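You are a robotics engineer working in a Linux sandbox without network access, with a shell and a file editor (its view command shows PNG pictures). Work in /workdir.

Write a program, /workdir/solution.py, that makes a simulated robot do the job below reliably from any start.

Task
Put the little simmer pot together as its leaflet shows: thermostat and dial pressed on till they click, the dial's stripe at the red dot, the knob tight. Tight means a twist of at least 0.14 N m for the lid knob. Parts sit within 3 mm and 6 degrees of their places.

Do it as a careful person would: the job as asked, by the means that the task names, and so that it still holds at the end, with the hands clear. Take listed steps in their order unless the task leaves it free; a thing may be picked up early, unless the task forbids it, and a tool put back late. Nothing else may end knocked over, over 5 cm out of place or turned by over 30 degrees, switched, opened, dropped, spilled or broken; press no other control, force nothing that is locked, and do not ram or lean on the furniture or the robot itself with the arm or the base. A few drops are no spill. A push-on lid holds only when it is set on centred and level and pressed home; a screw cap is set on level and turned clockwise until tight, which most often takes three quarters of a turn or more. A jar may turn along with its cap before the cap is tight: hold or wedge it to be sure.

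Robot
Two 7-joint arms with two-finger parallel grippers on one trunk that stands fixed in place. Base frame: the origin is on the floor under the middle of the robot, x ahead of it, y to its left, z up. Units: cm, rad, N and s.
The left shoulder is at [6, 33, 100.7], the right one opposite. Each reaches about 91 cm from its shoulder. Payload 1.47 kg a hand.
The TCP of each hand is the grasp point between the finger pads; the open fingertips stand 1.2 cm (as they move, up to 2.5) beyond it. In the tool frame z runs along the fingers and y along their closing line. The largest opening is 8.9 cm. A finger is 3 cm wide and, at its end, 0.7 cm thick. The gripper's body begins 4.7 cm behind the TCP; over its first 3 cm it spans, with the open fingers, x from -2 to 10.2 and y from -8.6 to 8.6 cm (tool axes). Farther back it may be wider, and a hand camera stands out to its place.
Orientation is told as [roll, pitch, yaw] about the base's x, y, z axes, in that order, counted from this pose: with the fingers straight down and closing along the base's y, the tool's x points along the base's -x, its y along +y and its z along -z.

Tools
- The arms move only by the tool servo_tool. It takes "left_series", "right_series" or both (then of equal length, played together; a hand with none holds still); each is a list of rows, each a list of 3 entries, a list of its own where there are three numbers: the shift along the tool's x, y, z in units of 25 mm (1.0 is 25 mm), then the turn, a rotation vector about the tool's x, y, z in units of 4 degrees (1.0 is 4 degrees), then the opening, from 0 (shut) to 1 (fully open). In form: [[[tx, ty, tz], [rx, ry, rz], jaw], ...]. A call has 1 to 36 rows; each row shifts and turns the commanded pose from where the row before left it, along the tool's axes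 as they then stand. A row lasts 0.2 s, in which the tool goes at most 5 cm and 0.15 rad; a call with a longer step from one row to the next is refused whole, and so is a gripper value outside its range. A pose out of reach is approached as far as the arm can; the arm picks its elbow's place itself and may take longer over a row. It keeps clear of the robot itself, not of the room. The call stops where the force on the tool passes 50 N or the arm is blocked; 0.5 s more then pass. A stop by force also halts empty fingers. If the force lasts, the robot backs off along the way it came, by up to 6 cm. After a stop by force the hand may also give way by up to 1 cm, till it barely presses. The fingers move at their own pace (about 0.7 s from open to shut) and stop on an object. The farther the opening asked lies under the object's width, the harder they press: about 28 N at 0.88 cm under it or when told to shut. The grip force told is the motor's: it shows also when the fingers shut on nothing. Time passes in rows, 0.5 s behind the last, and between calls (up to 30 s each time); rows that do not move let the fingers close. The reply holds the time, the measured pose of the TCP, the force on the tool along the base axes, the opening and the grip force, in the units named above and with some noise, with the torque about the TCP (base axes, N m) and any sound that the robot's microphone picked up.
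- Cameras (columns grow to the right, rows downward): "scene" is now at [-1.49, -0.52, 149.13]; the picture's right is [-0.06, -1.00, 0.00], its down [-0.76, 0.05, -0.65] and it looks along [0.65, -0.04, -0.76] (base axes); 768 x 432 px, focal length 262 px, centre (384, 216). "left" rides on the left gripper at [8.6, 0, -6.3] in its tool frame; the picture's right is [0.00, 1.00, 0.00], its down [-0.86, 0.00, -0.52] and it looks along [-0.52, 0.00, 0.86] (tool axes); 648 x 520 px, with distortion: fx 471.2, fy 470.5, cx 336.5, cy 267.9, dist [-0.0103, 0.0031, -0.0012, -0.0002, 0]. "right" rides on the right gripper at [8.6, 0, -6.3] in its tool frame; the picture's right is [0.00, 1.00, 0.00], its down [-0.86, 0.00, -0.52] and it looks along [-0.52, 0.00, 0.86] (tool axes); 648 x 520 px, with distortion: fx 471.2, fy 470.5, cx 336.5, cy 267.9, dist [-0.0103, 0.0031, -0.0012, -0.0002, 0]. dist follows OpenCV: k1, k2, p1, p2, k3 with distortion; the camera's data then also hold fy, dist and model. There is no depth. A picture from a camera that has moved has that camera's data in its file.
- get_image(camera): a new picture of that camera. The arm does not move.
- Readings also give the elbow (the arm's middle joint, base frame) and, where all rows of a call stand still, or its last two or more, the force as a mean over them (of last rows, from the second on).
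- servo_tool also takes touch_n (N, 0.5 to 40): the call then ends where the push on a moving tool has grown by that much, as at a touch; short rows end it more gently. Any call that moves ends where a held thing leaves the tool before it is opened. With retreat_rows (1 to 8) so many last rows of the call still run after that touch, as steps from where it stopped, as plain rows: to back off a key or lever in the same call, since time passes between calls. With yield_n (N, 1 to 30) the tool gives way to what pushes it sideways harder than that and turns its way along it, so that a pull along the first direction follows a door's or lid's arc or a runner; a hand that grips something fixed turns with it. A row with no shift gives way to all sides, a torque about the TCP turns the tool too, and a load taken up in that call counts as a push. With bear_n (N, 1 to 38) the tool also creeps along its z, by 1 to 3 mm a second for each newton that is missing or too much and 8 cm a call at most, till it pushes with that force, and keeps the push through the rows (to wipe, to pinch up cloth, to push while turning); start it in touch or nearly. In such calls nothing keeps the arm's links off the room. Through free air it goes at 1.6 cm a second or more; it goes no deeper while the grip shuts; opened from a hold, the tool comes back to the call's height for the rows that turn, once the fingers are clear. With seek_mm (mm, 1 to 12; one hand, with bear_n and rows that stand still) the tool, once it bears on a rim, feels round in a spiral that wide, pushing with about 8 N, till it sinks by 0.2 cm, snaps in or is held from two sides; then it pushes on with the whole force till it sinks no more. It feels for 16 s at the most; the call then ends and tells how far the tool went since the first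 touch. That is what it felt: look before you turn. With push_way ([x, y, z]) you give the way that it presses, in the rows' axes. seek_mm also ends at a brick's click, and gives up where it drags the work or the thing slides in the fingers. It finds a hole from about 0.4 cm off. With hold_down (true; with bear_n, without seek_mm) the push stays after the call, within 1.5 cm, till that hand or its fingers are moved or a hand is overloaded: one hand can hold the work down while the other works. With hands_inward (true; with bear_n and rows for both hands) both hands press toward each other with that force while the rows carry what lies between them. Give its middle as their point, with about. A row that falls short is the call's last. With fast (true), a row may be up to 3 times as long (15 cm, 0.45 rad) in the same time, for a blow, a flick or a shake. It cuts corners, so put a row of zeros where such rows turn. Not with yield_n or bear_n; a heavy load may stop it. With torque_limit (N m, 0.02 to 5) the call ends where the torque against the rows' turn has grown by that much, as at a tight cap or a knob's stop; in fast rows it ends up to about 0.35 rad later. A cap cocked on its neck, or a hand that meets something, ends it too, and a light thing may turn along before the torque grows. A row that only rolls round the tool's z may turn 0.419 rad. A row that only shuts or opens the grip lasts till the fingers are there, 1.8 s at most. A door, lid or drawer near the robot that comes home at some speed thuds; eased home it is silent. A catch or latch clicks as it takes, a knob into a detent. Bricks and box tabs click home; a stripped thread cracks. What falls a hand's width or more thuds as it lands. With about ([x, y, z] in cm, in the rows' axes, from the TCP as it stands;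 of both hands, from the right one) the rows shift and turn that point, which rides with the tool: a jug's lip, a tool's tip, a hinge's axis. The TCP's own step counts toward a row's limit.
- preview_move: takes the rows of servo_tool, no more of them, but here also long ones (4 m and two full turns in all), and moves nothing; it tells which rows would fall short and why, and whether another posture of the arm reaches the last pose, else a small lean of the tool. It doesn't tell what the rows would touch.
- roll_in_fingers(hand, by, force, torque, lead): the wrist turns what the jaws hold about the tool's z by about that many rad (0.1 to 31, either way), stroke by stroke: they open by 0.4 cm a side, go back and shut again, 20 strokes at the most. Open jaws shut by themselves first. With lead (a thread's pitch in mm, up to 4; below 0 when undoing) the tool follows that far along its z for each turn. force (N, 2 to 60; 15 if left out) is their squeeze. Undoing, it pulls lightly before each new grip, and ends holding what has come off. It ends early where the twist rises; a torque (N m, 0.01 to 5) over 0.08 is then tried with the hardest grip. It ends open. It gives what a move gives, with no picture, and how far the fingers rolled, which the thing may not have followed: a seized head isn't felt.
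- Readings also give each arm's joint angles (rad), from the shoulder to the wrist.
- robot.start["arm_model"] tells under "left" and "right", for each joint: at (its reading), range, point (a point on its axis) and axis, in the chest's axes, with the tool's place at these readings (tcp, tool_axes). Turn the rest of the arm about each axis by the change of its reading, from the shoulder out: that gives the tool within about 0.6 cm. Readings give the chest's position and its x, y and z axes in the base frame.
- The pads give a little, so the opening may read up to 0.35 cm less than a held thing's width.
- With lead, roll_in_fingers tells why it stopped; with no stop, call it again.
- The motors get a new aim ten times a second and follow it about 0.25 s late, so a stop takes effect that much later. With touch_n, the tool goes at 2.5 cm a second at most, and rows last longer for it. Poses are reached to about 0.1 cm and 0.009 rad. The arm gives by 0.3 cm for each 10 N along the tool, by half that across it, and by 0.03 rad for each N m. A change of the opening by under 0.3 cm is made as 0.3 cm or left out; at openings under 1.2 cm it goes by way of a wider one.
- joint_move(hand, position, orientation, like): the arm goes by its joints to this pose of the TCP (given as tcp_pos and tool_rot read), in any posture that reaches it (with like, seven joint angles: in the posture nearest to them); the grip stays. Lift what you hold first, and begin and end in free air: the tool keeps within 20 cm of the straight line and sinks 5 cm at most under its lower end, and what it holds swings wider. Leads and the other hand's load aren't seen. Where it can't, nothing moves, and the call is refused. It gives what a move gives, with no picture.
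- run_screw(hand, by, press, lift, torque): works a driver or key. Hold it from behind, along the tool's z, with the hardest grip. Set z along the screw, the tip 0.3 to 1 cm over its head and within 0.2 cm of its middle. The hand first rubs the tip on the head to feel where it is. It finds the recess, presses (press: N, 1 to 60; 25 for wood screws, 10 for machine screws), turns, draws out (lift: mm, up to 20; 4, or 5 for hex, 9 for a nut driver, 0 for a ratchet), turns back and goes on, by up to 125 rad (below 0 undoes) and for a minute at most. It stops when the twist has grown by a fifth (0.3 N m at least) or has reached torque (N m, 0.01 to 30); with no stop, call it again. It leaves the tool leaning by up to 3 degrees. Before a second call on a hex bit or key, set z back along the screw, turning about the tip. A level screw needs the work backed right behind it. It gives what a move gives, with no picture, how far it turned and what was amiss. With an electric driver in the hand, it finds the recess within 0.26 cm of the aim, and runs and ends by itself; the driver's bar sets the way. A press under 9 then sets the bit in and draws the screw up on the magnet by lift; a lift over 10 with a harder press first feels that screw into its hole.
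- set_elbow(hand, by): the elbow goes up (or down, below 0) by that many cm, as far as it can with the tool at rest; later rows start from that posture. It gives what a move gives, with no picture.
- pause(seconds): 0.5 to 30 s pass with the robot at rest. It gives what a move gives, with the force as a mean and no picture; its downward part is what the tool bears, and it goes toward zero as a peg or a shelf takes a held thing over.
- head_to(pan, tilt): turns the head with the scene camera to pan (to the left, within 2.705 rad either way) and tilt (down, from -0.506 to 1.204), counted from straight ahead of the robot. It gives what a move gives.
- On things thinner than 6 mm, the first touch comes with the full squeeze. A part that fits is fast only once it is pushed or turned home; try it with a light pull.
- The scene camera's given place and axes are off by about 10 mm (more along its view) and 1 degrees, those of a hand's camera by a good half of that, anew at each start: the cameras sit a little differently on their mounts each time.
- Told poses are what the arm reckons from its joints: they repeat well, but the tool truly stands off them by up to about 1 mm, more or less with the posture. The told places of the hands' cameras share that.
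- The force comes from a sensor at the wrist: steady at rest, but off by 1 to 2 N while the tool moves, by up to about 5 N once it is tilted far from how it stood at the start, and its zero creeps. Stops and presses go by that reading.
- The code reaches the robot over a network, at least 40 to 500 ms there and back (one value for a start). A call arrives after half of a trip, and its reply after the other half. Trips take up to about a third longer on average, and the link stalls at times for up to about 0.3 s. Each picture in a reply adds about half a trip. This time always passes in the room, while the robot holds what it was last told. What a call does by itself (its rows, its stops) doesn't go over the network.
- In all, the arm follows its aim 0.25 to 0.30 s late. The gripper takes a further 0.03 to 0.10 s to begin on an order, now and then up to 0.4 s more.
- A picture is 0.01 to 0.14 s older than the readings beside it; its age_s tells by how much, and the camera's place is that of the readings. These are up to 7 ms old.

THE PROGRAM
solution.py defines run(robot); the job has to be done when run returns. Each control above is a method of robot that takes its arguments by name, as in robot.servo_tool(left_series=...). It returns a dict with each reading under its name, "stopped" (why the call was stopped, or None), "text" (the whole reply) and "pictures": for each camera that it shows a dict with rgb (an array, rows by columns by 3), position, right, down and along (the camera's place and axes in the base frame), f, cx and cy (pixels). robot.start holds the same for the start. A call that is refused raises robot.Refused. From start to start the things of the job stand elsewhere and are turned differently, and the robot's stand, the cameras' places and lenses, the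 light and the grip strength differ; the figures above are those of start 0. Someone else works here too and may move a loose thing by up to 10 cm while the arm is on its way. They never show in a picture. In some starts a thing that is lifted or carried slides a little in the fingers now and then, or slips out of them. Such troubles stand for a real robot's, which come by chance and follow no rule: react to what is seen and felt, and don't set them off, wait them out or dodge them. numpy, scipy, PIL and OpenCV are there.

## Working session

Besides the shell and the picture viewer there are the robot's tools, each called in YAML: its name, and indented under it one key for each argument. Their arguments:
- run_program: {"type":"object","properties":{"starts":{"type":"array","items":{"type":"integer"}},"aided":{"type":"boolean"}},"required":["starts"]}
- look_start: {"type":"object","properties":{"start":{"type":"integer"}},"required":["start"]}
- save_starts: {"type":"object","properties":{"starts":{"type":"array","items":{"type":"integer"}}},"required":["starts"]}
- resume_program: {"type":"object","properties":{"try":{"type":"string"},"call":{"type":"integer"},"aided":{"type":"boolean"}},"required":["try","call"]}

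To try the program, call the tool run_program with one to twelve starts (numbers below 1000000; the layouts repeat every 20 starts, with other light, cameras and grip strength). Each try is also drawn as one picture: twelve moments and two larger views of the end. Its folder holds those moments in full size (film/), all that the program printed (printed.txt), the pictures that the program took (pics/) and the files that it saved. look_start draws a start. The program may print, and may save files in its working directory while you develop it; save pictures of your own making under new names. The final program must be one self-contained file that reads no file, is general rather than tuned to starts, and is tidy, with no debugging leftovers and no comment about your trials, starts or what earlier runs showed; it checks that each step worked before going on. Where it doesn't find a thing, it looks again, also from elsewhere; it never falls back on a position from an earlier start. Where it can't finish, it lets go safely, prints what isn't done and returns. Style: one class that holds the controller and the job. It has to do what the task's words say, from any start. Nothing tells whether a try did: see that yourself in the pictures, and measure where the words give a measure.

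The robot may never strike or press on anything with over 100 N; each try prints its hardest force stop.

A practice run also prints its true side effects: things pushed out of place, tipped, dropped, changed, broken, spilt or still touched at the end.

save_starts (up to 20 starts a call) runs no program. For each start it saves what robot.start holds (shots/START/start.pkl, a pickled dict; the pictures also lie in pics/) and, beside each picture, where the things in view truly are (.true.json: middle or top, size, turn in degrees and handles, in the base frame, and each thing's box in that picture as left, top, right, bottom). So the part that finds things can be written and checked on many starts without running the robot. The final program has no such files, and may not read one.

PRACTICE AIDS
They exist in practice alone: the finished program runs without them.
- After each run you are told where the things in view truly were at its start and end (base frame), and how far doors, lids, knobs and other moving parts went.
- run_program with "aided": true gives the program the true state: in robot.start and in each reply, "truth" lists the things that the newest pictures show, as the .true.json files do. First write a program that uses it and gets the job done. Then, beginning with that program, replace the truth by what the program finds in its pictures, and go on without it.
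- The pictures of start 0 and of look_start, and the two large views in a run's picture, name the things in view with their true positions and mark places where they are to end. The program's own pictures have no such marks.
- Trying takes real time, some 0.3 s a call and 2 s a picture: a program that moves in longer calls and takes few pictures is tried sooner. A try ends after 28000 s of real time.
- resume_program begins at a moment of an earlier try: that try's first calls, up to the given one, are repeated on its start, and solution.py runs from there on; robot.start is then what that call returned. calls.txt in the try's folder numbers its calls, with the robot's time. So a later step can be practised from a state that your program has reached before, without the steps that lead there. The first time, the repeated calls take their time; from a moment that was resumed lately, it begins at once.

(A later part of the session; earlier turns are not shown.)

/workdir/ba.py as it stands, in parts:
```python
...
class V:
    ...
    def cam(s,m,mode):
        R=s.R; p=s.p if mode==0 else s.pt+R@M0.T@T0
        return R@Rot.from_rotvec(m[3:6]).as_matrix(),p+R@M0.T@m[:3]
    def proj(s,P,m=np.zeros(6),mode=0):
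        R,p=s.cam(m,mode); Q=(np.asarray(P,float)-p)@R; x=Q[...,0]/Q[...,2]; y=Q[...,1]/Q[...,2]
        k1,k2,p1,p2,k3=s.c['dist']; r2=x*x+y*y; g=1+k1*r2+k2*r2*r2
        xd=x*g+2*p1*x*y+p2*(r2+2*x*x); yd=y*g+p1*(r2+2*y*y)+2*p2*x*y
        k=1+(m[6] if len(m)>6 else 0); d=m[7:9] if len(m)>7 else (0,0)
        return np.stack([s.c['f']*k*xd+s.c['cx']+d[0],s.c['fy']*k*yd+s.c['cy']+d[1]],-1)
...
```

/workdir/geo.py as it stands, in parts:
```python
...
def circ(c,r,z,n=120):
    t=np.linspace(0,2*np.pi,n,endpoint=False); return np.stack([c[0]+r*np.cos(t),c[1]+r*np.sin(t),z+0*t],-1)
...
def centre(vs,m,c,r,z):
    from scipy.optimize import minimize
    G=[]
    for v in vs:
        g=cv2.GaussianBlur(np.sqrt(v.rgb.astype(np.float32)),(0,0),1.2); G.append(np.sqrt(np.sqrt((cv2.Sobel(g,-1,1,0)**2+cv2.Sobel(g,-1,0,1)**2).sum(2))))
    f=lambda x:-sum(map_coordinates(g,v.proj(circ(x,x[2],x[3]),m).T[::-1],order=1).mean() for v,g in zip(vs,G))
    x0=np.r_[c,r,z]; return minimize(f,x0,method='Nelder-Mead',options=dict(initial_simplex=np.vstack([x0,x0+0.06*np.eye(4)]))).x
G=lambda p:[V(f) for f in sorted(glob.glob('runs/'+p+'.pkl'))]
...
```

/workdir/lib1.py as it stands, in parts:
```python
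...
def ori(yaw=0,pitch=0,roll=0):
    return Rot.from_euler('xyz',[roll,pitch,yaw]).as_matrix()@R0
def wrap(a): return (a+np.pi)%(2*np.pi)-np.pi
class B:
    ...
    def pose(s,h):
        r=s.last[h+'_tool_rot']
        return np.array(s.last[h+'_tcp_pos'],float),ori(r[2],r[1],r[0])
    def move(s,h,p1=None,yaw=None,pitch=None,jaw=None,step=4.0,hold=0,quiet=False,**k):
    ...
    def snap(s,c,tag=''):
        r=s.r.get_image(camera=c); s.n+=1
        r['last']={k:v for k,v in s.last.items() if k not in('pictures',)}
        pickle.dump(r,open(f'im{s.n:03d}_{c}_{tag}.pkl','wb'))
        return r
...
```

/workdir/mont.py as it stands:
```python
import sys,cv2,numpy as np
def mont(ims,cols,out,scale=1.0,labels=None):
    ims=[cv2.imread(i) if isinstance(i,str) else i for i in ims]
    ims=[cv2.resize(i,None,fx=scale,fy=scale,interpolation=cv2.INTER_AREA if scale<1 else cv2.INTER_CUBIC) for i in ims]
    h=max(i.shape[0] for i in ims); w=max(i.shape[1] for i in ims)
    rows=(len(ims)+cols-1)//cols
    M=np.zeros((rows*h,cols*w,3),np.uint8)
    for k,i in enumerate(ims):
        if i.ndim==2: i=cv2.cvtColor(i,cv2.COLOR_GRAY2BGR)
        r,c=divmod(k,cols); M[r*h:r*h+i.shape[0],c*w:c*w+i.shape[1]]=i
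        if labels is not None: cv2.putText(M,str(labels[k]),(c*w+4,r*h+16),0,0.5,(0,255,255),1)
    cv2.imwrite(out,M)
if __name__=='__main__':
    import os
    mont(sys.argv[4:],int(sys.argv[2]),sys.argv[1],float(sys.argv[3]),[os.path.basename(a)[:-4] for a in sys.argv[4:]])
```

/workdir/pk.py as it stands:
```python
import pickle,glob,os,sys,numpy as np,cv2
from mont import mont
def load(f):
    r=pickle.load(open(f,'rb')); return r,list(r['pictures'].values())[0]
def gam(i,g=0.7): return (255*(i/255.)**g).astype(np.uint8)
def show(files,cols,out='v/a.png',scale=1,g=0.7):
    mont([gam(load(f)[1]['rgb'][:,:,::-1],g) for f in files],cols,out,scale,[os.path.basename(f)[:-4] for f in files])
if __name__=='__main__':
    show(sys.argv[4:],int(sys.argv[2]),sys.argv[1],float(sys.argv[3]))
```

View /workdir/v/a.png

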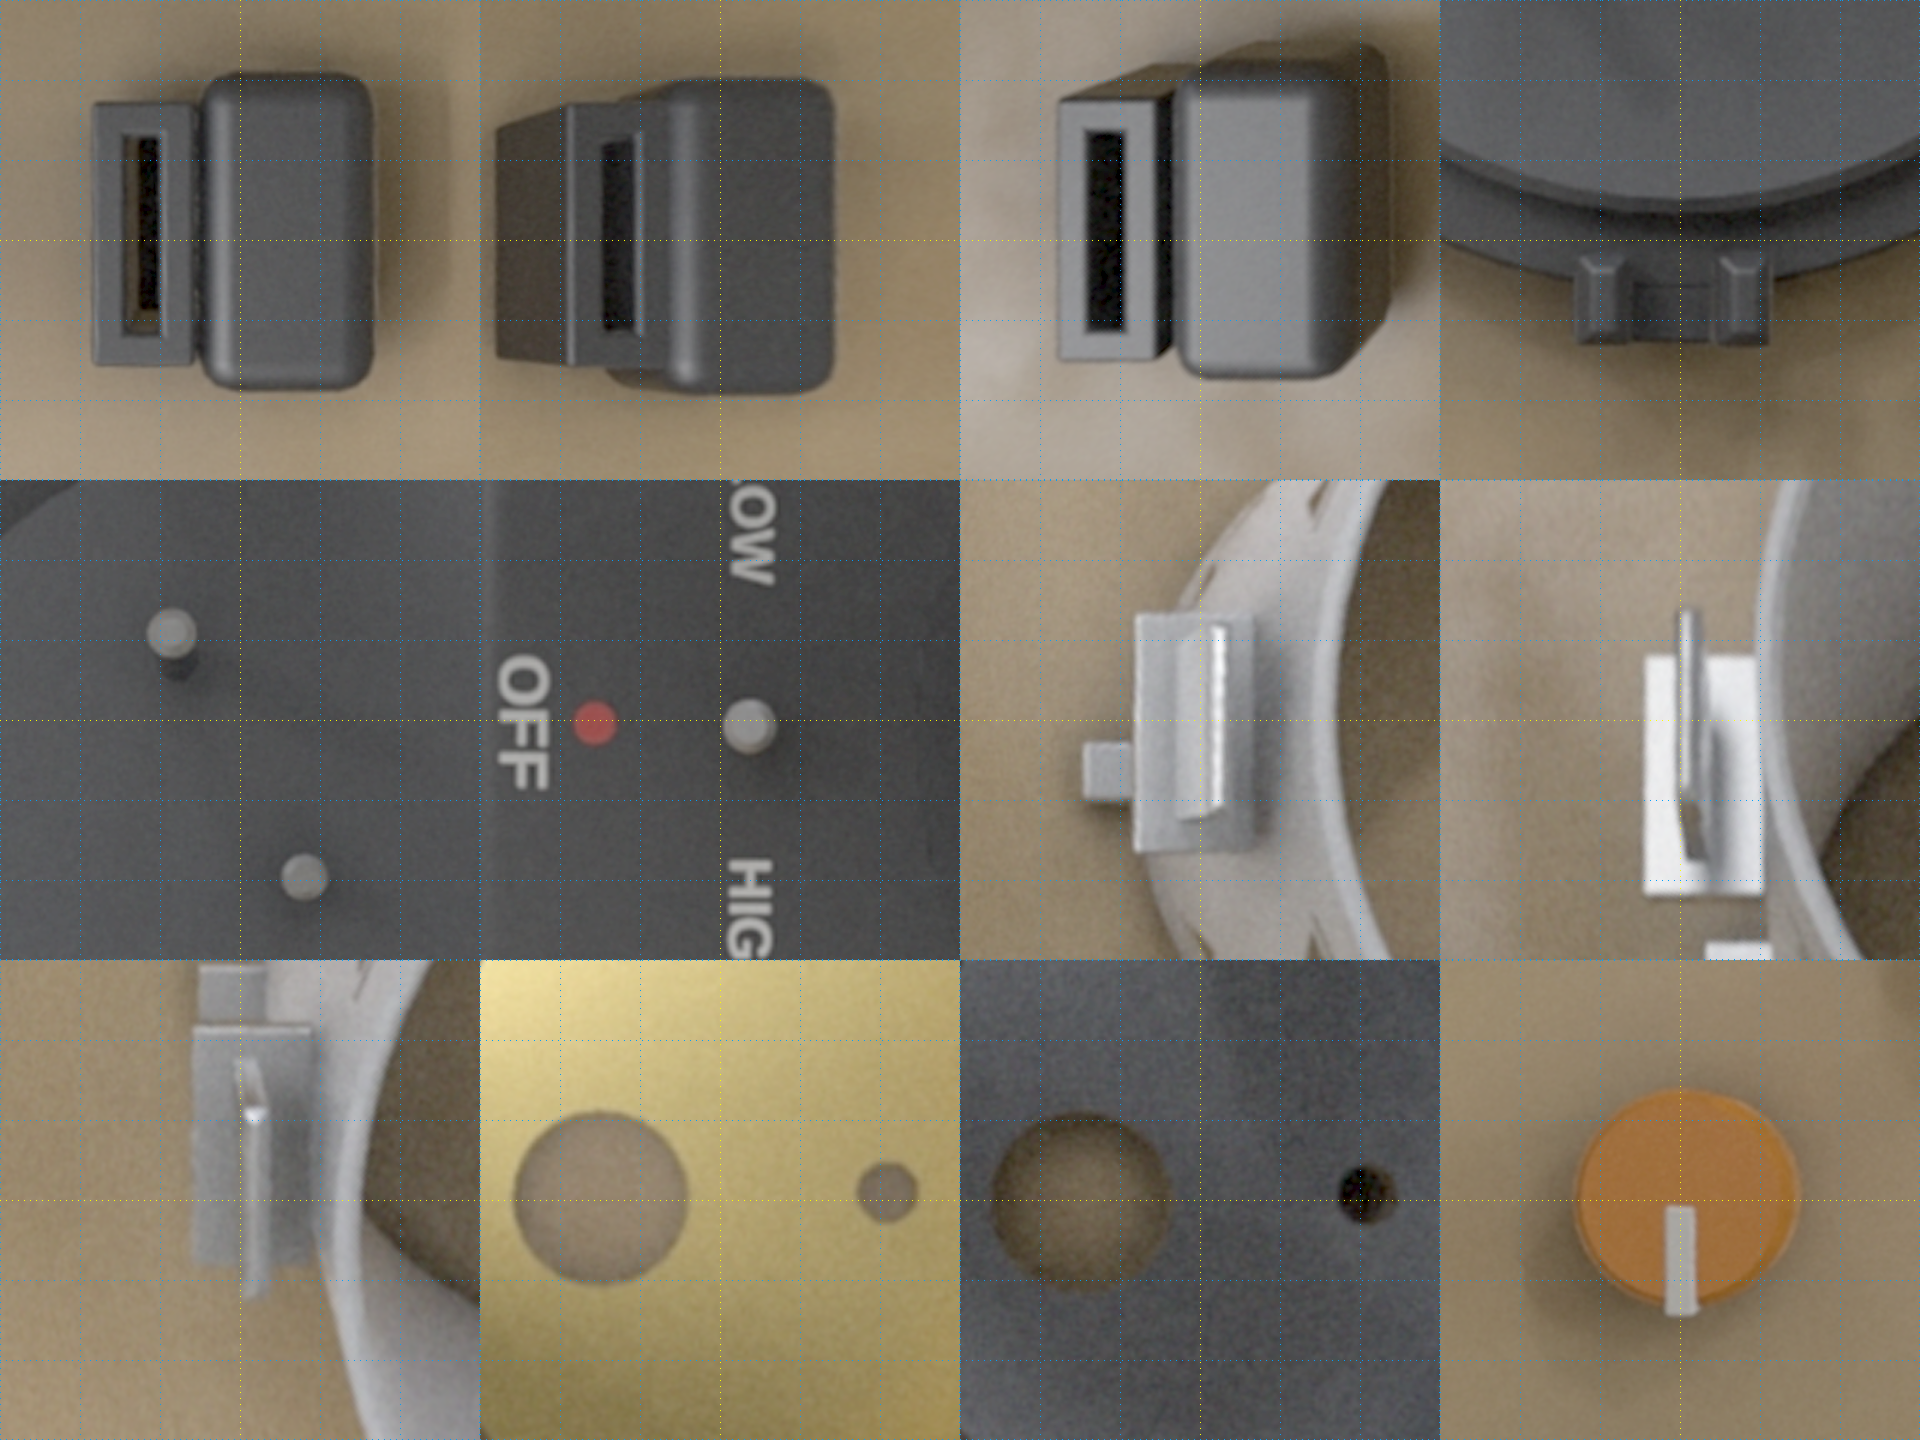

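```bash
cd /workdir; python3 - <<'E'
from geo import *
xr,xl=pickle.load(open('cal7.pkl','rb')); mr,ml=xr[:6],xl[:6]
B=G('004_start7/*right_base'); H=G('005_start7/*right_handle'); S=G('004_start7/*left_shell'); c=xr[6:8]
sy=np.radians(-8); d=np.array([np.cos(sy),np.sin(sy)]); sc=np.array([55.116,20.842])
def tri(obs,m,c,z,yaw,org):
    Rz=Rot.from_rotvec([0,0,yaw]).as_matrix(); A=0;b=0;L=[]
    for v,(u,w) in obs:
        P=Rz@np.array([-3+u*0.0125,3-w*0.0125,0])+[c[0],c[1],z]; o=v.cam(m,0)[1]; e=(P-o)/np.linalg.norm(P-o); N=np.eye(3)-np.outer(e,e); A=A+N; b=b+N@o; L.append((N,o))
    X=np.linalg.solve(A,b); print(Rz.T@(X-[org[0],org[1],74]),[round(np.linalg.norm(N@(X-o)),2) for N,o in L])
a=(ml,sc-8*d,83,sy,sc)
tri([(S[1],(175,133)),(S[2],(205,176)),(S[3],(193,66))],*a)
tri([(S[1],(175,372)),(S[2],(205,415)),(S[3],(193,305))],*a)
tri([(S[1],(260,145)),(S[2],(248,130)),(S[3],(255,153))],*a)
tri([(S[1],(260,325)),(S[2],(248,310)),(S[3],(255,335))],*a)
tri([(S[1],(124,262)),(S[2],(266,463))],*a)
a=(mr,[32,-12.3],76,np.radians(-98),[32,-12.3])
tri([(H[0],(94,103)),(H[1],(88,105)),(H[3],(98,99))],*a)
tri([(H[0],(94,365)),(H[1],(88,366)),(H[3],(98,360))],*a)
tri([(H[0],(143,234)),(H[1],(140,235)),(H[3],(146,231))],*a)
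L=G('005_start7/*right_lid');K=G('005_start7/*right_knob');C=G('005_start7/*right_crock');Th=G('004_start7/*left_thermo');D=G('005_start7/*right_dial')
def crop(v,m,P,r,circs,c):
    u=v.proj(np.array(P,float),m); k=240/r; A=np.array([[k,0,240-k*u[0]],[0,k,240-k*u[1]]])
    im=gam(cv2.warpAffine(v.rgb[:,:,::-1],A,(480,480),flags=cv2.INTER_CUBIC),0.55).copy()
    for rr,z in circs:
        for q in v.proj(circ(c,rr,74+z,40),m): cv2.circle(im,tuple(np.round(k*(q-u)+240).astype(int)),1,(0,0,255),-1)
    return im
lc=[51.239,-39.413];kc=[38.07,-24.817];cc=[54.7,-18.504];dc=[40.114,-31.889]
ims=[crop(L[3],mr,lc+[76],150,[(6.4,0.9),(6.4,0),(5.16,0.8),(1.1,3.6),(1.1,2.4),(0.25,4.8)],lc),crop(L[3],mr,lc+[77.5],50,[(1.1,3.6),(1.1,2.4),(0.25,4.8)],lc),
crop(K[2],mr,kc+[75.5],60,[(1.6,2.5),(1.4,2.7),(1.6,1.4),(1.05,0)],kc),crop(C[3],mr,cc+[79],160,[(7.38,7.8),(7.38,7.3),(5.6,7.9),(4.0,0)],cc),
crop(Th[1],ml,[38.9,12.7,75],60,[],c),crop(B[10-1],mr,[c[0],c[1]-7.5,77],70,[(7.66,2.06),(6.62,2.7),(6.45,2.9),(6.62,2.1)],c),crop(B[6],mr,[c[0],c[1]-7.5,77],70,[(7.66,2.06),(6.62,2.7),(6.45,2.9),(6.62,2.1)],c),crop(D[1],mr,dc+[75],60,[(1.38,1.6),(1.24,1.8),(1.38,0)],dc)]
mont(ims,4,'v/a.png',1)
E
```

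```text
[-8.543  1.648  7.515] [np.float64(0.06), np.float64(0.05), np.float64(0.04)]
[-8.544 -1.557  7.523] [np.float64(0.06), np.float64(0.05), np.float64(0.04)]
[-7.846  1.174  9.298] [np.float64(0.04), np.float64(0.03), np.float64(0.03)]
[-7.848 -1.052  9.324] [np.float64(0.03), np.float64(0.03), np.float64(0.02)]
[-8.163  0.458  1.178] [np.float64(0.01), np.float64(0.01)]
[-1.842  1.719  1.891] [np.float64(0.01), np.float64(0.01), np.float64(0.02)]
[-1.843 -1.573  1.891] [np.float64(0.01), np.float64(0.01), np.float64(0.02)]
[-1.216  0.074  1.934] [np.float64(0.0), np.float64(0.01), np.float64(0.01)]
```

View /workdir/v/a.png

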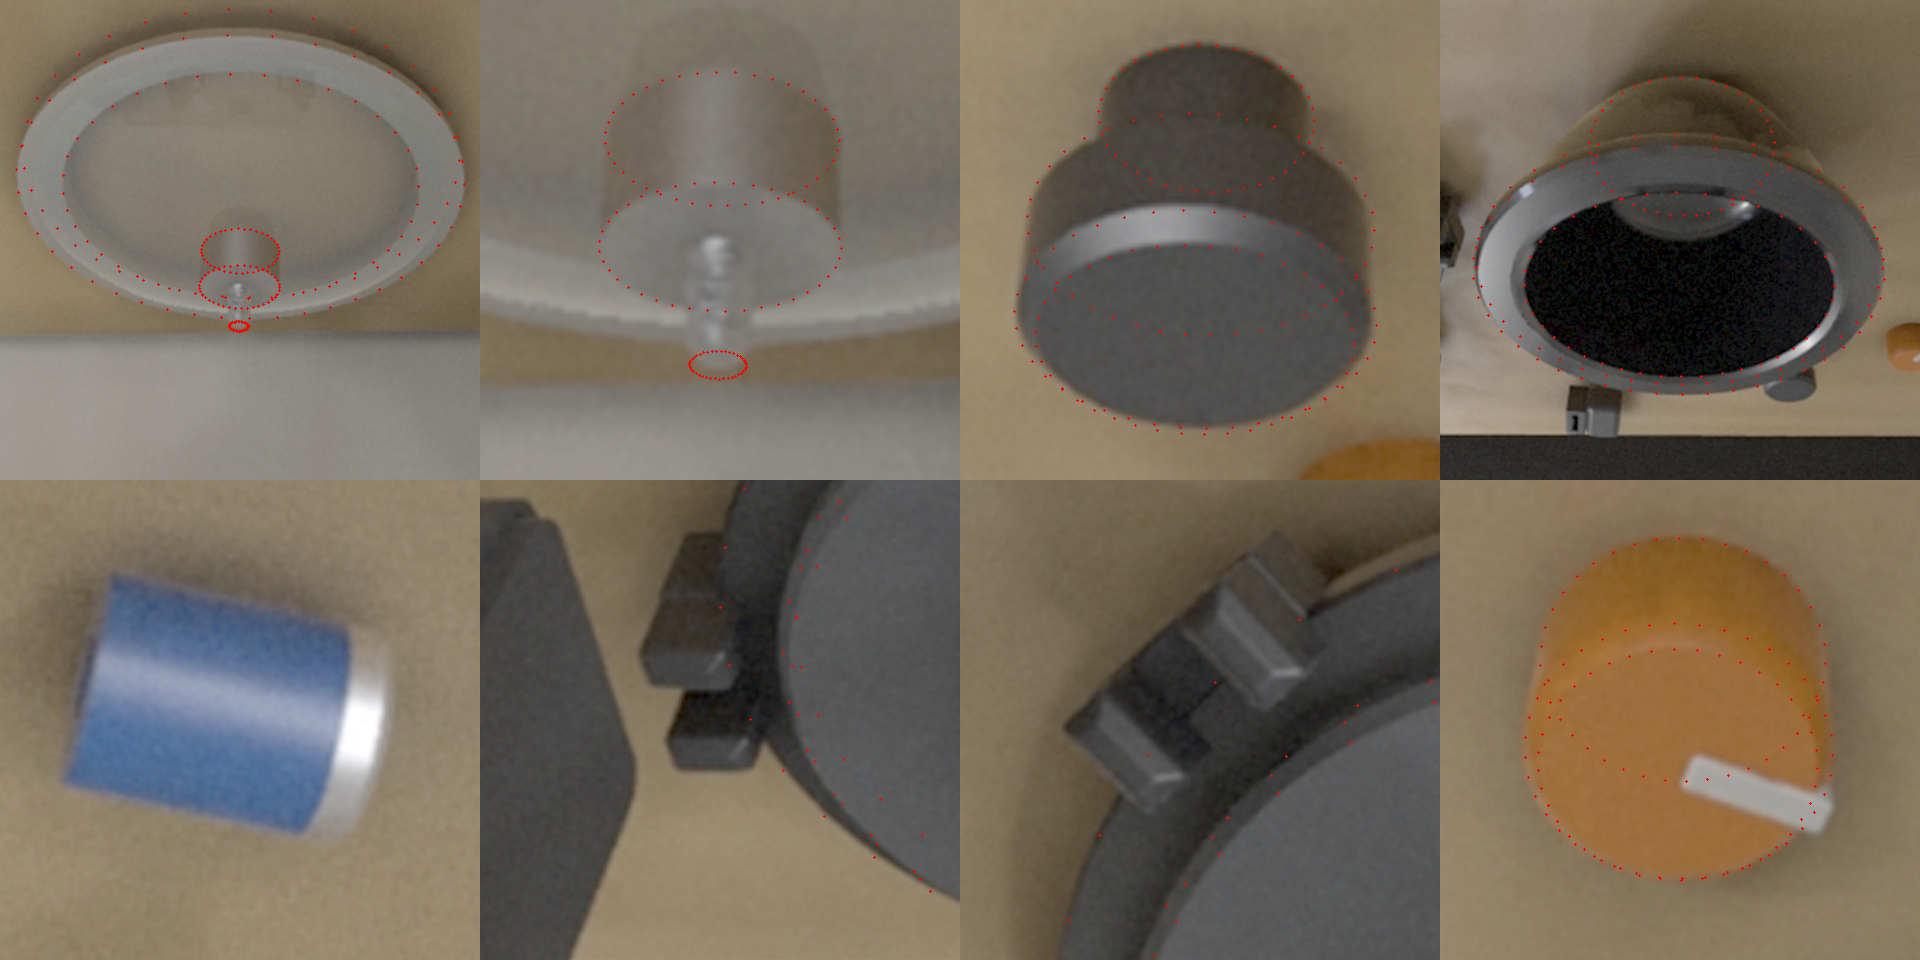

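```bash
cd /workdir; python3 - <<'E'
from pk import *
for f in sorted(glob.glob('runs/004_start7/im0[234]*.pkl'))[9:]:
    r,c=load(f); print(f[-22:],c['position'],[t['centre'] for t in r['truth'] if 'plate' in t['name']])
E
```

```text
7/im029_left_shell.pkl [ 55.01  20.87 107.15] [[35.3, 37.0, 75.0]]
7/im030_left_shell.pkl [ 42.59  20.6  103.54] [[35.3, 37.0, 75.0]]
7/im031_left_shell.pkl [ 47.42  11.03 103.74] [[35.3, 37.0, 75.0]]
7/im032_left_shell.pkl [ 47.42  30.67 103.57] [[35.3, 37.0, 75.0]]
/im033_left_shield.pkl [54.98 39.5  96.61] [[35.3, 37.0, 75.0]]
/im034_left_shield.pkl [43.69 39.43 93.52] [[35.3, 37.0, 75.0]]
7/im035_left_plate.pkl [35.11 36.89 95.06] [[35.3, 37.0, 75.0]]
7/im036_left_plate.pkl [25.   36.94 92.11] [[35.3, 37.0, 75.0]]
/im037_left_spacer.pkl [41.11 22.86 91.91] [[40.0, 41.1, 75.0]]
/im038_left_spacer.pkl [32.56 22.82 89.31] [[40.0, 41.1, 75.0]]
/im039_left_thermo.pkl [38.86 12.63 92.  ] [[40.0, 41.1, 75.0]]
/im040_left_thermo.pkl [29.94 12.63 89.53] [[40.0, 41.1, 75.0]]
/im041_left_thermo.pkl [33.31  5.63 89.54] [[40.0, 41.1, 75.0]]
/im042_left_thermo.pkl [33.36 19.47 89.51] [[40.0, 41.1, 75.0]]
tart7/im043_scene_.pkl [ -2.14   0.65 148.34] [[40.0, 41.1, 75.0]]
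```

```bash
cd /workdir; cat > exp1.py <<'E'
pi=np.pi
def tip(w): return 1.2+np.sqrt(5.5**2-(3.5465-(8.9-w)/2)**2)-4.2039
def U(a): return np.array([np.cos(a),np.sin(a)])
class X(B):
    def T(s,name):
        tr=s.r.get_image(camera='scene')['truth']
        for t in s.truth+tr: pass
        l=[t for t in tr if name in t['name']] or [t for t in s.truth if name in t['name']]
        return l
    def say(s,h,tag):
        d=s.last; extra=[l for l in d['text'].split('\n') if not l.startswith(('t:','left_','right_','chest','head'))]
        print('  >>',tag,'tipz %.2f'%(d[h+'_tcp_pos'][2]-tip(d[h+'_width'])-74),d[h+'_tcp_pos'],'F',d[h+'_force'],'T',d[h+'_ft_torque'],'w',d[h+'_width'],d[h+'_finger_force'],extra,{k:v for k,v in d.items() if not k.startswith(('t','left_','right_','chest','head','pict','stopped'))})
    def W(s,h,a):
        m=2.9 if h=='left' else -2.9
        return m+wrap(a-m)
    def go(s,h,xy,z,yaw,jaw=None,safe=92):
        p=s.cmd[h][0]; zz=max(safe,z)
        if p[2]<zz: s.move(h,[p[0],p[1],zz],quiet=True)
        s.move(h,[xy[0],xy[1],zz],yaw,0,jaw=jaw,quiet=True); s.move(h,[xy[0],xy[1],z],hold=1,quiet=True)
    def to(s,h,p,**k):
        s.move(h,p,quiet=True,**k)
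    def fix(s,h,p):
        for i in range(2):
            e=np.array(p)-s.pose(h)[0]
            if np.abs(e).max()>0.03: s.move(h,s.cmd[h][0]+e,quiet=True)
    def pick(s,h,xy,yaw,ztip,w,op,tag,safe=92):
        s.go(h,xy,74+ztip+tip(w)+7,yaw,jaw=op/8.9,safe=safe); s.snap(h,tag+'_pre')
        p=[xy[0],xy[1],74+ztip+tip(w)]; s.to(h,p,step=1.5); s.fix(h,p); s.snap(h,tag+'_at')
        s.move(h,jaw=0,quiet=True); s.say(h,tag+' grip'); s.snap(h,tag+'_grip')
        s.to(h,[p[0],p[1],p[2]+4],hold=3); s.say(h,tag+' lifted'); s.snap(h,tag+'_held')
    def put(s,h,xy,yaw,zseat,eng,w,tag,force=10,safe=92,op=None,seek=None):
        z=74+zseat+tip(w)
        s.go(h,xy,z+eng+4,yaw,safe=safe); s.snap(h,tag+'_hover')
        p=[xy[0],xy[1],z+eng+0.4]; s.to(h,p); s.fix(h,p); s.snap(h,tag+'_above'); s.say(h,tag+' above, seat tipz %.2f'%zseat)
        s.to(h,s.cmd[h][0]-[0,0,eng+1.2],step=0.15,touch_n=4); s.say(h,tag+' touch')
        if s.pose(h)[0][2]>z+0.5 and seek:
            s.move(h,hold=2,bear_n=force,seek_mm=4,quiet=True); s.say(h,tag+' seek')
        else:
            s.move(h,hold=8,bear_n=force,quiet=True); s.say(h,tag+' bear')
        s.snap(h,tag+'_in')
        if op:
            s.move(h,jaw=op/8.9,quiet=True); s.say(h,tag+' open'); s.to(h,s.cmd[h][0]+[0,0,7]); r=s.snap(h,tag+'_after')
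            print('  truth',[(t['name'],t['centre'],t['yaw'],t['tilt'],t['foot_top_z']) for t in r['truth'] if tag[:5] in t['name']])
def run(robot):
    b=X(robot); L,R='left','right'
    C=np.array([51.7,0.2]); hd=0
    b.move(L,[38,33,105],pi/2); b.move(R,[38,-22,105],-pi/2)
    b.go(R,[30,-22],78,-pi/2,jaw=2/8.9); b.to(R,[30,-22,75.5],step=0.1,touch_n=3); b.say(R,'table'); b.move(R,hold=5,bear_n=3); b.say(R,'table')
    t=b.T('dial')[0]; st=np.radians(t['yaw']-90)
    b.pick(R,t['centre'][:2],b.W(R,st+pi),0.45,2.75,4.5,'dial')
    b.put(R,C+[-9.68,0],-2*pi+0.0 if False else 0,2.1+0.45,1.1,2.75,'dial',20,op=4,seek=1)
    b.go(R,[38,-25],105,-pi/2)
    t=b.T('shield')[0]; c=np.array(t['centre'][:2]); a=np.radians(t['yaw']+90)
    g=a+pi
    b.pick(L,c+5.85*U(g),b.W(L,g-pi/2),0.4,0.45,2.2,'shield')
    g=pi
    b.put(L,C+5.85*U(g),b.W(L,g-pi/2),2.9+0.4,2.7,0.45,'shield',6,op=1.6,seek=1)
    t=b.T('thermo')[0]; c=np.array(t['centre'][:2]); print(t)
    cap=np.radians(t['yaw'])
    b.pick(L,c,b.W(L,cap+pi),0.2,2,3.6,'thermo')
    spot=np.array([36,25.]); b.go(L,spot,88,pi); 
    th=1.22; Rr=ori(pi,th); off=np.array([0,0,tip(2)-0.8])
    p=np.array([*spot,79.])-Rr@off; b.move(L,p+[0,0,6],pitch=th); b.move(L,p); b.snap(L,'thermo_tilt')
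    b.to(L,p-[0,0,4],step=0.2,touch_n=3); b.say(L,'stand'); b.snap(L,'thermo_stand'); b.move(L,jaw=3.6/8.9); b.snap(L,'thermo_stood')
    b.move(L,b.cmd[L][0]+[-2,0,4]); b.move(L,b.cmd[L][0]+[0,0,6],pitch=0)
    t=b.T('thermo')[0]; print(t)
    b.pick(L,t['centre'][:2],pi/2,1.1,2,3.6,'thermo2')
    b.put(L,C,pi/2,2.9+1.1,1.2,2,'thermo',20,op=3,seek=1)
E
cat lib1.py exp1.py > solution.py
```

```text
(no output)
```

run_program:
  starts: [7]
  aided: true

```text
start 7: the program crashed; ended at 150 s after 95 calls; force stops 1, the hardest at 56 N; side effects: none; picture: runs/006_start7/film.png
truly, at the start (base frame, cm): simmer pot base middle [48.8, 0.2, 76.8], turned -90.0 degrees; gold heat shield middle [55.1, 39.6, 74.7], turned -89.0 degrees; ceramic spacer middle [41.3, 22.9, 74.9], turned -10.0 degrees; ceramic spacer middle [38.4, 17.9, 74.9], turned 4.0 degrees; ceramic spacer middle [30.0, 15.8, 74.9], turned 14.0 degrees; grey heating plate middle [35.3, 37.0, 75.0], turned 152.0 degrees; white pot shell middle [55.1, 20.9, 79.1], turned -8.0 degrees; black side handle middle [32.0, -12.3, 75.0], turned -98.0 degrees; black side handle middle [32.6, 9.3, 75.0], turned 2.0 degrees; little crock middle [54.7, -18.6, 78.0], turned -81.0 degrees; little glass lid middle [51.2, -39.4, 76.4], turned -10.0 degrees; blue thermostat middle [38.9, 12.7, 75.0], turned 74.0 degrees; lid knob middle [38.0, -24.9, 75.3], turned -122.0 degrees; orange dial middle [40.1, -31.9, 74.9], turned 67.0 degrees
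truly, at the end (base frame, cm): simmer pot base middle [48.0, 0.4, 76.8], turned -91.0 degrees; gold heat shield middle [51.9, 0.4, 80.4], turned -89.0 degrees; ceramic spacer middle [41.3, 22.9, 74.9], turned -10.0 degrees; ceramic spacer middle [38.4, 17.9, 74.9], turned 4.0 degrees; ceramic spacer middle [30.0, 15.8, 74.9], turned 14.0 degrees; grey heating plate middle [35.3, 37.0, 75.0], turned 152.0 degrees; white pot shell middle [54.4, 20.1, 79.1], turned -11.0 degrees; black side handle middle [32.0, -12.3, 75.0], turned -98.0 degrees; black side handle middle [32.6, 9.3, 75.0], turned 2.0 degrees; little crock middle [54.7, -18.6, 78.0], turned -81.0 degrees; little glass lid middle [51.2, -39.4, 76.4], turned -10.0 degrees; blue thermostat middle [44.5, 28.2, 75.0], turned -69.0 degrees; lid knob middle [38.0, -24.9, 75.3], turned -122.0 degrees; orange dial middle [41.1, 0.6, 77.2], turned -105.0 degrees; simmer pot leaflet middle [78.0, 2.6, 87.3], turned -95.0 degrees
49, 0.346, 2.435] el [-8.4, 39.1, 125.98]
l [34.41 25.   79.58] 3.14 1.22 err [0.5  0.25 6.  ] [ 0.005  0.271 -0.013] F [0.2, -0.1, 0.3] w 2.0 t 131.0 q [0.354, -0.709, -0.126, 3.161, -2.372, 0.361, 2.478] el [-8.0, 38.9, 126.31]
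  >> stand tipz 8.95 [34.89, 25.28, 85.45] F [-0.3, 0.2, 0.2] T [-0.02, 0.03, -0.02] w 2.0 27.8 ["left joints allow a turn about the tool's z of: [0.0, -0.524]"] {"left joints allow a turn about the tool's z of": [0.0, -0.524]}
l [34.41 25.   75.58] 3.14 1.22 err [0.48 0.28 9.87] [ 0.005  0.271 -0.013] F [-0.1, 0.3, 0.5] w 3.59 t 137.1 q [0.36, -0.703, -0.129, 3.161, -2.377, 0.367, 2.485] el [-7.81, 38.91, 126.42]
l [32.41 25.   79.58] 3.14 1.22 err [2.48 0.28 5.87] [ 0.005  0.271 -0.013] F [-0.4, 0.2, 0.3] w 3.59 t 138.2 q [0.36, -0.703, -0.129, 3.161, -2.377, 0.367, 2.485] el [-7.81, 38.91, 126.42]
l [32.41 25.   85.58] 3.14 0.00 err [4.05 0.19 5.76] [ 0.002  0.276 -0.009] F [-0.2, 0.3, 0.0] w 3.59 t 140.9 q [-1.941, -0.709, 1.745, 1.99, -2.505, -1.386, 2.646] el [18.0, 16.5, 122.4]
{'name': 'blue thermostat', 'centre': [44.5, 28.2, 75.0], 'size': [2.0, 2.0, 2.6], 'yaw': -69.0, 'tilt': 90, 'foot_top_z': [73.8, 76.2]}
STOP stopped in row 1 (left hand): the force on the tool passed its limit at 56 N (the readings are from after the stop); the commanded pose is now the measured one
Traceback (most recent call last):
  File "solution.py", line 115, in run
    b.pick(L,t['centre'][:2],pi/2,1.1,2,3.6,'thermo2')
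    ~~~~~~^^^^^^^^^^^^^^^^^^^^^^^^^^^^^^^^^^^^^^^^^^^^
  File "solution.py", line 76, in pick
    p=[xy[0],xy[1],74+ztip+tip(w)]; s.to(h,p,step=1.5); s.fix(h,p); s.snap(h,tag+'_at')
                                                        ~~~~~^^^^^
  File "solution.py", line 73, in fix
    if np.abs(e).max()>0.03: s.move(h,s.cmd[h][0]+e,quiet=True)
                             ~~~~~~^^^^^^^^^^^^^^^^^^^^^^^^^^^^
  File "solution.py", line 33, in move
    s.last=s.r.servo_tool(**{h+'_series':rows[i:i+36]},**k)
           ~~~~~~~~~~~~~~^^^^^^^^^^^^^^^^^^^^^^^^^^^^^^^^^^
Refused: row 1 steps farther than a row can; nothing moved
```

```bash
cd /workdir; cut -c1-330 runs/006_start7/printed.txt | head -50 | sed 's/{}//; s/\[\]//'
```

```text
l [ 38.  33. 105.] 1.57 0.00 err [-0.04  0.04  0.05] [-0.     0.003  0.003] F [-0.5, 0.2, 0.4] w 8.88 t 3.0 q [0.565, -0.609, -0.424, 2.293, -0.239, 1.424, -1.321] el [-3.7, 41.69, 127.5]
r [ 38. -22. 105.] -1.57 0.00 err [ 0.   -0.03 -0.03] [0.005 0.003 0.002] F [0.1, -0.1, 0.3] w 8.88 t 6.2 q [0.197, -0.482, 0.103, 2.257, 0.054, 1.367, -1.297] el [-2.89, -34.21, 129.1]
STOP stopped in row 17 (right hand): the force on the tool changed by as much as was asked; the commanded pose now lies on the row's line, as far along as the tool got
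  >> table tipz 0.05 [30.02, -21.98, 76.54] F [0.3, 0.2, 0.5] T [-0.01, 0.04, 0.0] w 2.05 0.0 ["right joints allow a turn about the tool's z of: [4.538, -2.618]", "stopped in row 17 (right hand): the force on the tool changed by as much as was asked; the commanded pose now lies on the row's line, as far along as the tool got"] {
r [ 30.02 -21.98  76.54] -1.57 -0.00 err [ 0.02  0.   -0.01] [-0.    -0.002 -0.   ] F [-0.6, -0.3, 3.2] w 2.05 t 15.1 q [0.237, -0.202, 0.232, 2.974, 0.129, 0.365, -1.229] el [4.9, -31.99, 130.41]
  >> table tipz 0.04 [30.04, -21.98, 76.53] F [-0.6, -0.3, 3.2] T [-0.02, 0.06, 0.01] w 2.05 0.5 ["right joints allow a turn about the tool's z of: [4.538, -2.618]"] {"right joints allow a turn about the tool's z of": [4.538, -2.618]}
  >> dial grip tipz 0.51 [40.09, -31.8, 76.98] F [0.0, -0.1, 0.1] T [0.02, 0.0, 0.0] w 2.81 27.1 ["right joints allow a turn about the tool's z of: [2.618, -3.491]"] {"right joints allow a turn about the tool's z of": [2.618, -3.491]}
  >> dial lifted tipz 4.32 [40.09, -31.91, 80.79] F [0.1, 0.2, 0.0] T [-0.02, 0.01, -0.01] w 2.81 27.5 ["right joints allow a turn about the tool's z of: [2.793, -3.491]"] {"right joints allow a turn about the tool's z of": [2.793, -3.491]}
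  >> dial above, seat tipz 2.55 tipz 4.11 [42.02, 0.22, 80.59] F [0.1, 0.0, 0.0] T [0.01, 0.03, -0.01] w 2.75 27.8 ["right joints allow a turn about the tool's z of: [6.109, -1.396]"] {"right joints allow a turn about the tool's z of": [6.109, -1.396]}
STOP stopped in row 7 (right hand): the force on the tool changed by as much as was asked; the commanded pose now lies on the row's line, as far along as the tool got
  >> dial touch tipz 3.40 [42.0, 0.19, 79.88] F [0.1, 0.1, 0.0] T [0.0, -0.02, -0.01] w 2.75 27.9 ["right joints allow a turn about the tool's z of: [6.109, -1.396]", "stopped in row 7 (right hand): the force on the tool changed by as much as was asked; the commanded pose now lies on the row's line, as far along as the tool got"
  >> dial seek tipz 2.64 [41.19, 0.55, 79.12] F [0.2, -7.3, 10.9] T [-0.13, -0.01, -0.01] w 2.75 27.9 ["right joints allow a turn about the tool's z of: [6.109, -1.396]", 'the right tool went since the first touch: [-0.83, 0.31, -0.09]'] {"right joints allow a turn about the tool's z of": [6.109, -1.396]}
  >> dial open tipz 2.28 [40.87, 0.76, 78.67] F [-0.2, -0.1, 0.2] T [0.03, -0.03, -0.01] w 3.97 0.1 ["right joints allow a turn about the tool's z of: [6.109, -1.396]"] {"right joints allow a turn about the tool's z of": [6.109, -1.396]}
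  truth [('orange dial', [41.1, 0.6, 77.2], -105.0, 0, [76.3, 78.1])]
  >> shield grip tipz 0.43 [49.22, 39.57, 76.88] F [0.0, 0.1, 0.0] T [0.0, -0.02, 0.01] w 0.41 25.5 ["left joints allow a turn about the tool's z of: [1.222, -5.585]"] {"left joints allow a turn about the tool's z of": [1.222, -5.585]}
  >> shield lifted tipz 4.35 [49.17, 39.64, 80.8] F [-0.2, 0.1, -0.2] T [-0.01, 0.01, 0.0] w 0.41 25.7 ["left joints allow a turn about the tool's z of: [1.222, -5.585]"] {"left joints allow a turn about the tool's z of": [1.222, -5.585]}
  >> shield above, seat tipz 3.30 tipz 6.42 [45.89, 0.19, 82.87] F [-0.1, 0.0, -0.9] T [0.0, 0.01, 0.0] w 0.41 26.3 ["left joints allow a turn about the tool's z of: [2.269, -4.538]"] {"left joints allow a turn about the tool's z of": [2.269, -4.538]}
STOP stopped in row 5 (left hand): the force on the tool changed by as much as was asked; the commanded pose now lies on the row's line, as far along as the tool got
  >> shield touch tipz 6.08 [45.93, 0.18, 82.53] F [-0.3, 0.0, 0.3] T [0.03, -0.04, 0.0] w 0.41 26.0 ["left joints allow a turn about the tool's z of: [2.269, -4.538]", "stopped in row 5 (left hand): the force on the tool changed by as much as was asked; the commanded pose now lies on the row's line, as far along as the tool got
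  >> shield seek tipz 5.94 [46.1, 0.19, 82.39] F [-0.6, -0.4, 5.1] T [0.1, -0.13, -0.02] w 0.43 26.7 ["left joints allow a turn about the tool's z of: [2.269, -4.538]", 'the left tool went since the first touch: [0.13, 0.04, -0.1]'] {"left joints allow a turn about the tool's z of": [2.269, -4.538]}
  >> shield open tipz 5.56 [46.02, 0.37, 82.06] F [-0.6, 0.2, 1.2] T [-0.04, -0.05, 0.0] w 1.59 0.0 ["left joints allow a turn about the tool's z of: [2.269, -4.538]"] {"left joints allow a turn about the tool's z of": [2.269, -4.538]}
  truth [('gold heat shield', [51.9, 0.4, 80.4], -89.0, 0, [79.6, 81.1])]
{'name': 'blue thermostat', 'centre': [38.9, 12.7, 75.0], 'size': [2.0, 2.0, 2.6], 'yaw': 74.0, 'tilt': 90, 'foot_top_z': [74.0, 76.0]}
  >> thermo grip tipz 0.20 [38.81, 12.71, 76.7] F [-0.4, -0.4, 0.3] T [0.05, -0.05, 0.0] w 2.0 28.0 ["left joints allow a turn about the tool's z of: [4.887, -1.396]"] {"left joints allow a turn about the tool's z of": [4.887, -1.396]}
  >> thermo lifted tipz 3.98 [38.95, 12.91, 80.48] F [0.0, 0.1, 0.2] T [0.0, -0.01, 0.01] w 2.0 27.6 ["left joints allow a turn about the tool's z of: [4.887, -1.222]"] {"left joints allow a turn about the tool's z of": [4.887, -1.222]}
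l [34.41 25.   85.58] 3.14 1.22 err [0.58 0.25 0.38] [ 0.005  0.271 -0.013] F [-0.3, 0.1, -0.1] w 2.0 t 130.2 q [0.351, -0.728, -0.143, 3.161, -2.349, 0.346, 2.435] el [-8.4, 39.1, 125.98]
l [34.41 25.   79.58] 3.14 1.22 err [0.5  0.25 6.  ] [ 0.005  0.271 -0.013] F [0.2, -0.1, 0.3] w 2.0 t 131.0 q [0.354, -0.709, -0.126, 3.161, -2.372, 0.361, 2.478] el [-8.0, 38.9, 126.31]
  >> stand tipz 8.95 [34.89, 25.28, 85.45] F [-0.3, 0.2, 0.2] T [-0.02, 0.03, -0.02] w 2.0 27.8 ["left joints allow a turn about the tool's z of: [0.0, -0.524]"] {"left joints allow a turn about the tool's z of": [0.0, -0.524]}
l [34.41 25.   75.58] 3.14 1.22 err [0.48 0.28 9.87] [ 0.005  0.271 -0.013] F [-0.1, 0.3, 0.5] w 3.59 t 137.1 q [0.36, -0.703, -0.129, 3.161, -2.377, 0.367, 2.485] el [-7.81, 38.91, 126.42]
l [32.41 25.   79.58] 3.14 1.22 err [2.48 0.28 5.87] [ 0.005  0.271 -0.013] F [-0.4, 0.2, 0.3] w 3.59 t 138.2 q [0.36, -0.703, -0.129, 3.161, -2.377, 0.367, 2.485] el [-7.81, 38.91, 126.42]
l [32.41 25.   85.58] 3.14 0.00 err [4.05 0.19 5.76] [ 0.002  0.276 -0.009] F [-0.2, 0.3, 0.0] w 3.59 t 140.9 q [-1.941, -0.709, 1.745, 1.99, -2.505, -1.386, 2.646] el [18.0, 16.5, 122.4]
{'name': 'blue thermostat', 'centre': [44.5, 28.2, 75.0], 'size': [2.0, 2.0, 2.6], 'yaw': -69.0, 'tilt': 90, 'foot_top_z': [73.8, 76.2]}
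STOP stopped in row 1 (left hand): the force on the tool passed its limit at 56 N (the readings are from after the stop); the commanded pose is now the measured one
Traceback (most recent call last):
  File "solution.py", line 115, in run
    b.pick(L,t['centre'][:2],pi/2,1.1,2,3.6,'thermo2')
    ~~~~~~^^^^^^^^^^^^^^^^^^^^^^^^^^^^^^^^^^^^^^^^^^^^
  File "solution.py", line 76, in pick
    p=[xy[0],xy[1],74+ztip+tip(w)]; s.to(h,p,step=1.5); s.fix(h,p); s.snap(h,tag+'_at')
                                                        ~~~~~^^^^^
  File "solution.py", line 73, in fix
    if np.abs(e).max()>0.03: s.move(h,s.cmd[h][0]+e,quiet=True)
                             ~~~~~~^^^^^^^^^^^^^^^^^^^^^^^^^^^^
  File "solution.py", line 33, in move
    s.last=s.r.servo_tool(**{h+'_series':rows[i:i+36]},**k)
           ~~~~~~~~~~~~~~^^^^^^^^^^^^^^^^^^^^^^^^^^^^^^^^^^
```

```bash
cd /workdir; ls runs/006_start7/*.pkl | xargs -n1 basename | tr '\n' ' '; python3 pk.py v/a.png 4 0.7 $(ls runs/006_start7/*{dial,shield}_{at,held,above,after}.pkl | sort)
```

```text
im001_right_dial_pre.pkl im002_right_dial_at.pkl im003_right_dial_grip.pkl im004_right_dial_held.pkl im005_right_dial_hover.pkl im006_right_dial_above.pkl im007_right_dial_in.pkl im008_right_dial_after.pkl im009_left_shield_pre.pkl im010_left_shield_at.pkl im011_left_shield_grip.pkl im012_left_shield_held.pkl im013_left_shield_hover.pkl im014_left_shield_above.pkl im015_left_shield_in.pkl im016_left_shield_after.pkl im017_left_thermo_pre.pkl im018_left_thermo_at.pkl im019_left_thermo_grip.pkl im020_left_thermo_held.pkl im021_left_thermo_tilt.pkl im022_left_thermo_stand.pkl im023_left_thermo_stood.pkl im024_left_thermo2_pre.pkl 
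```

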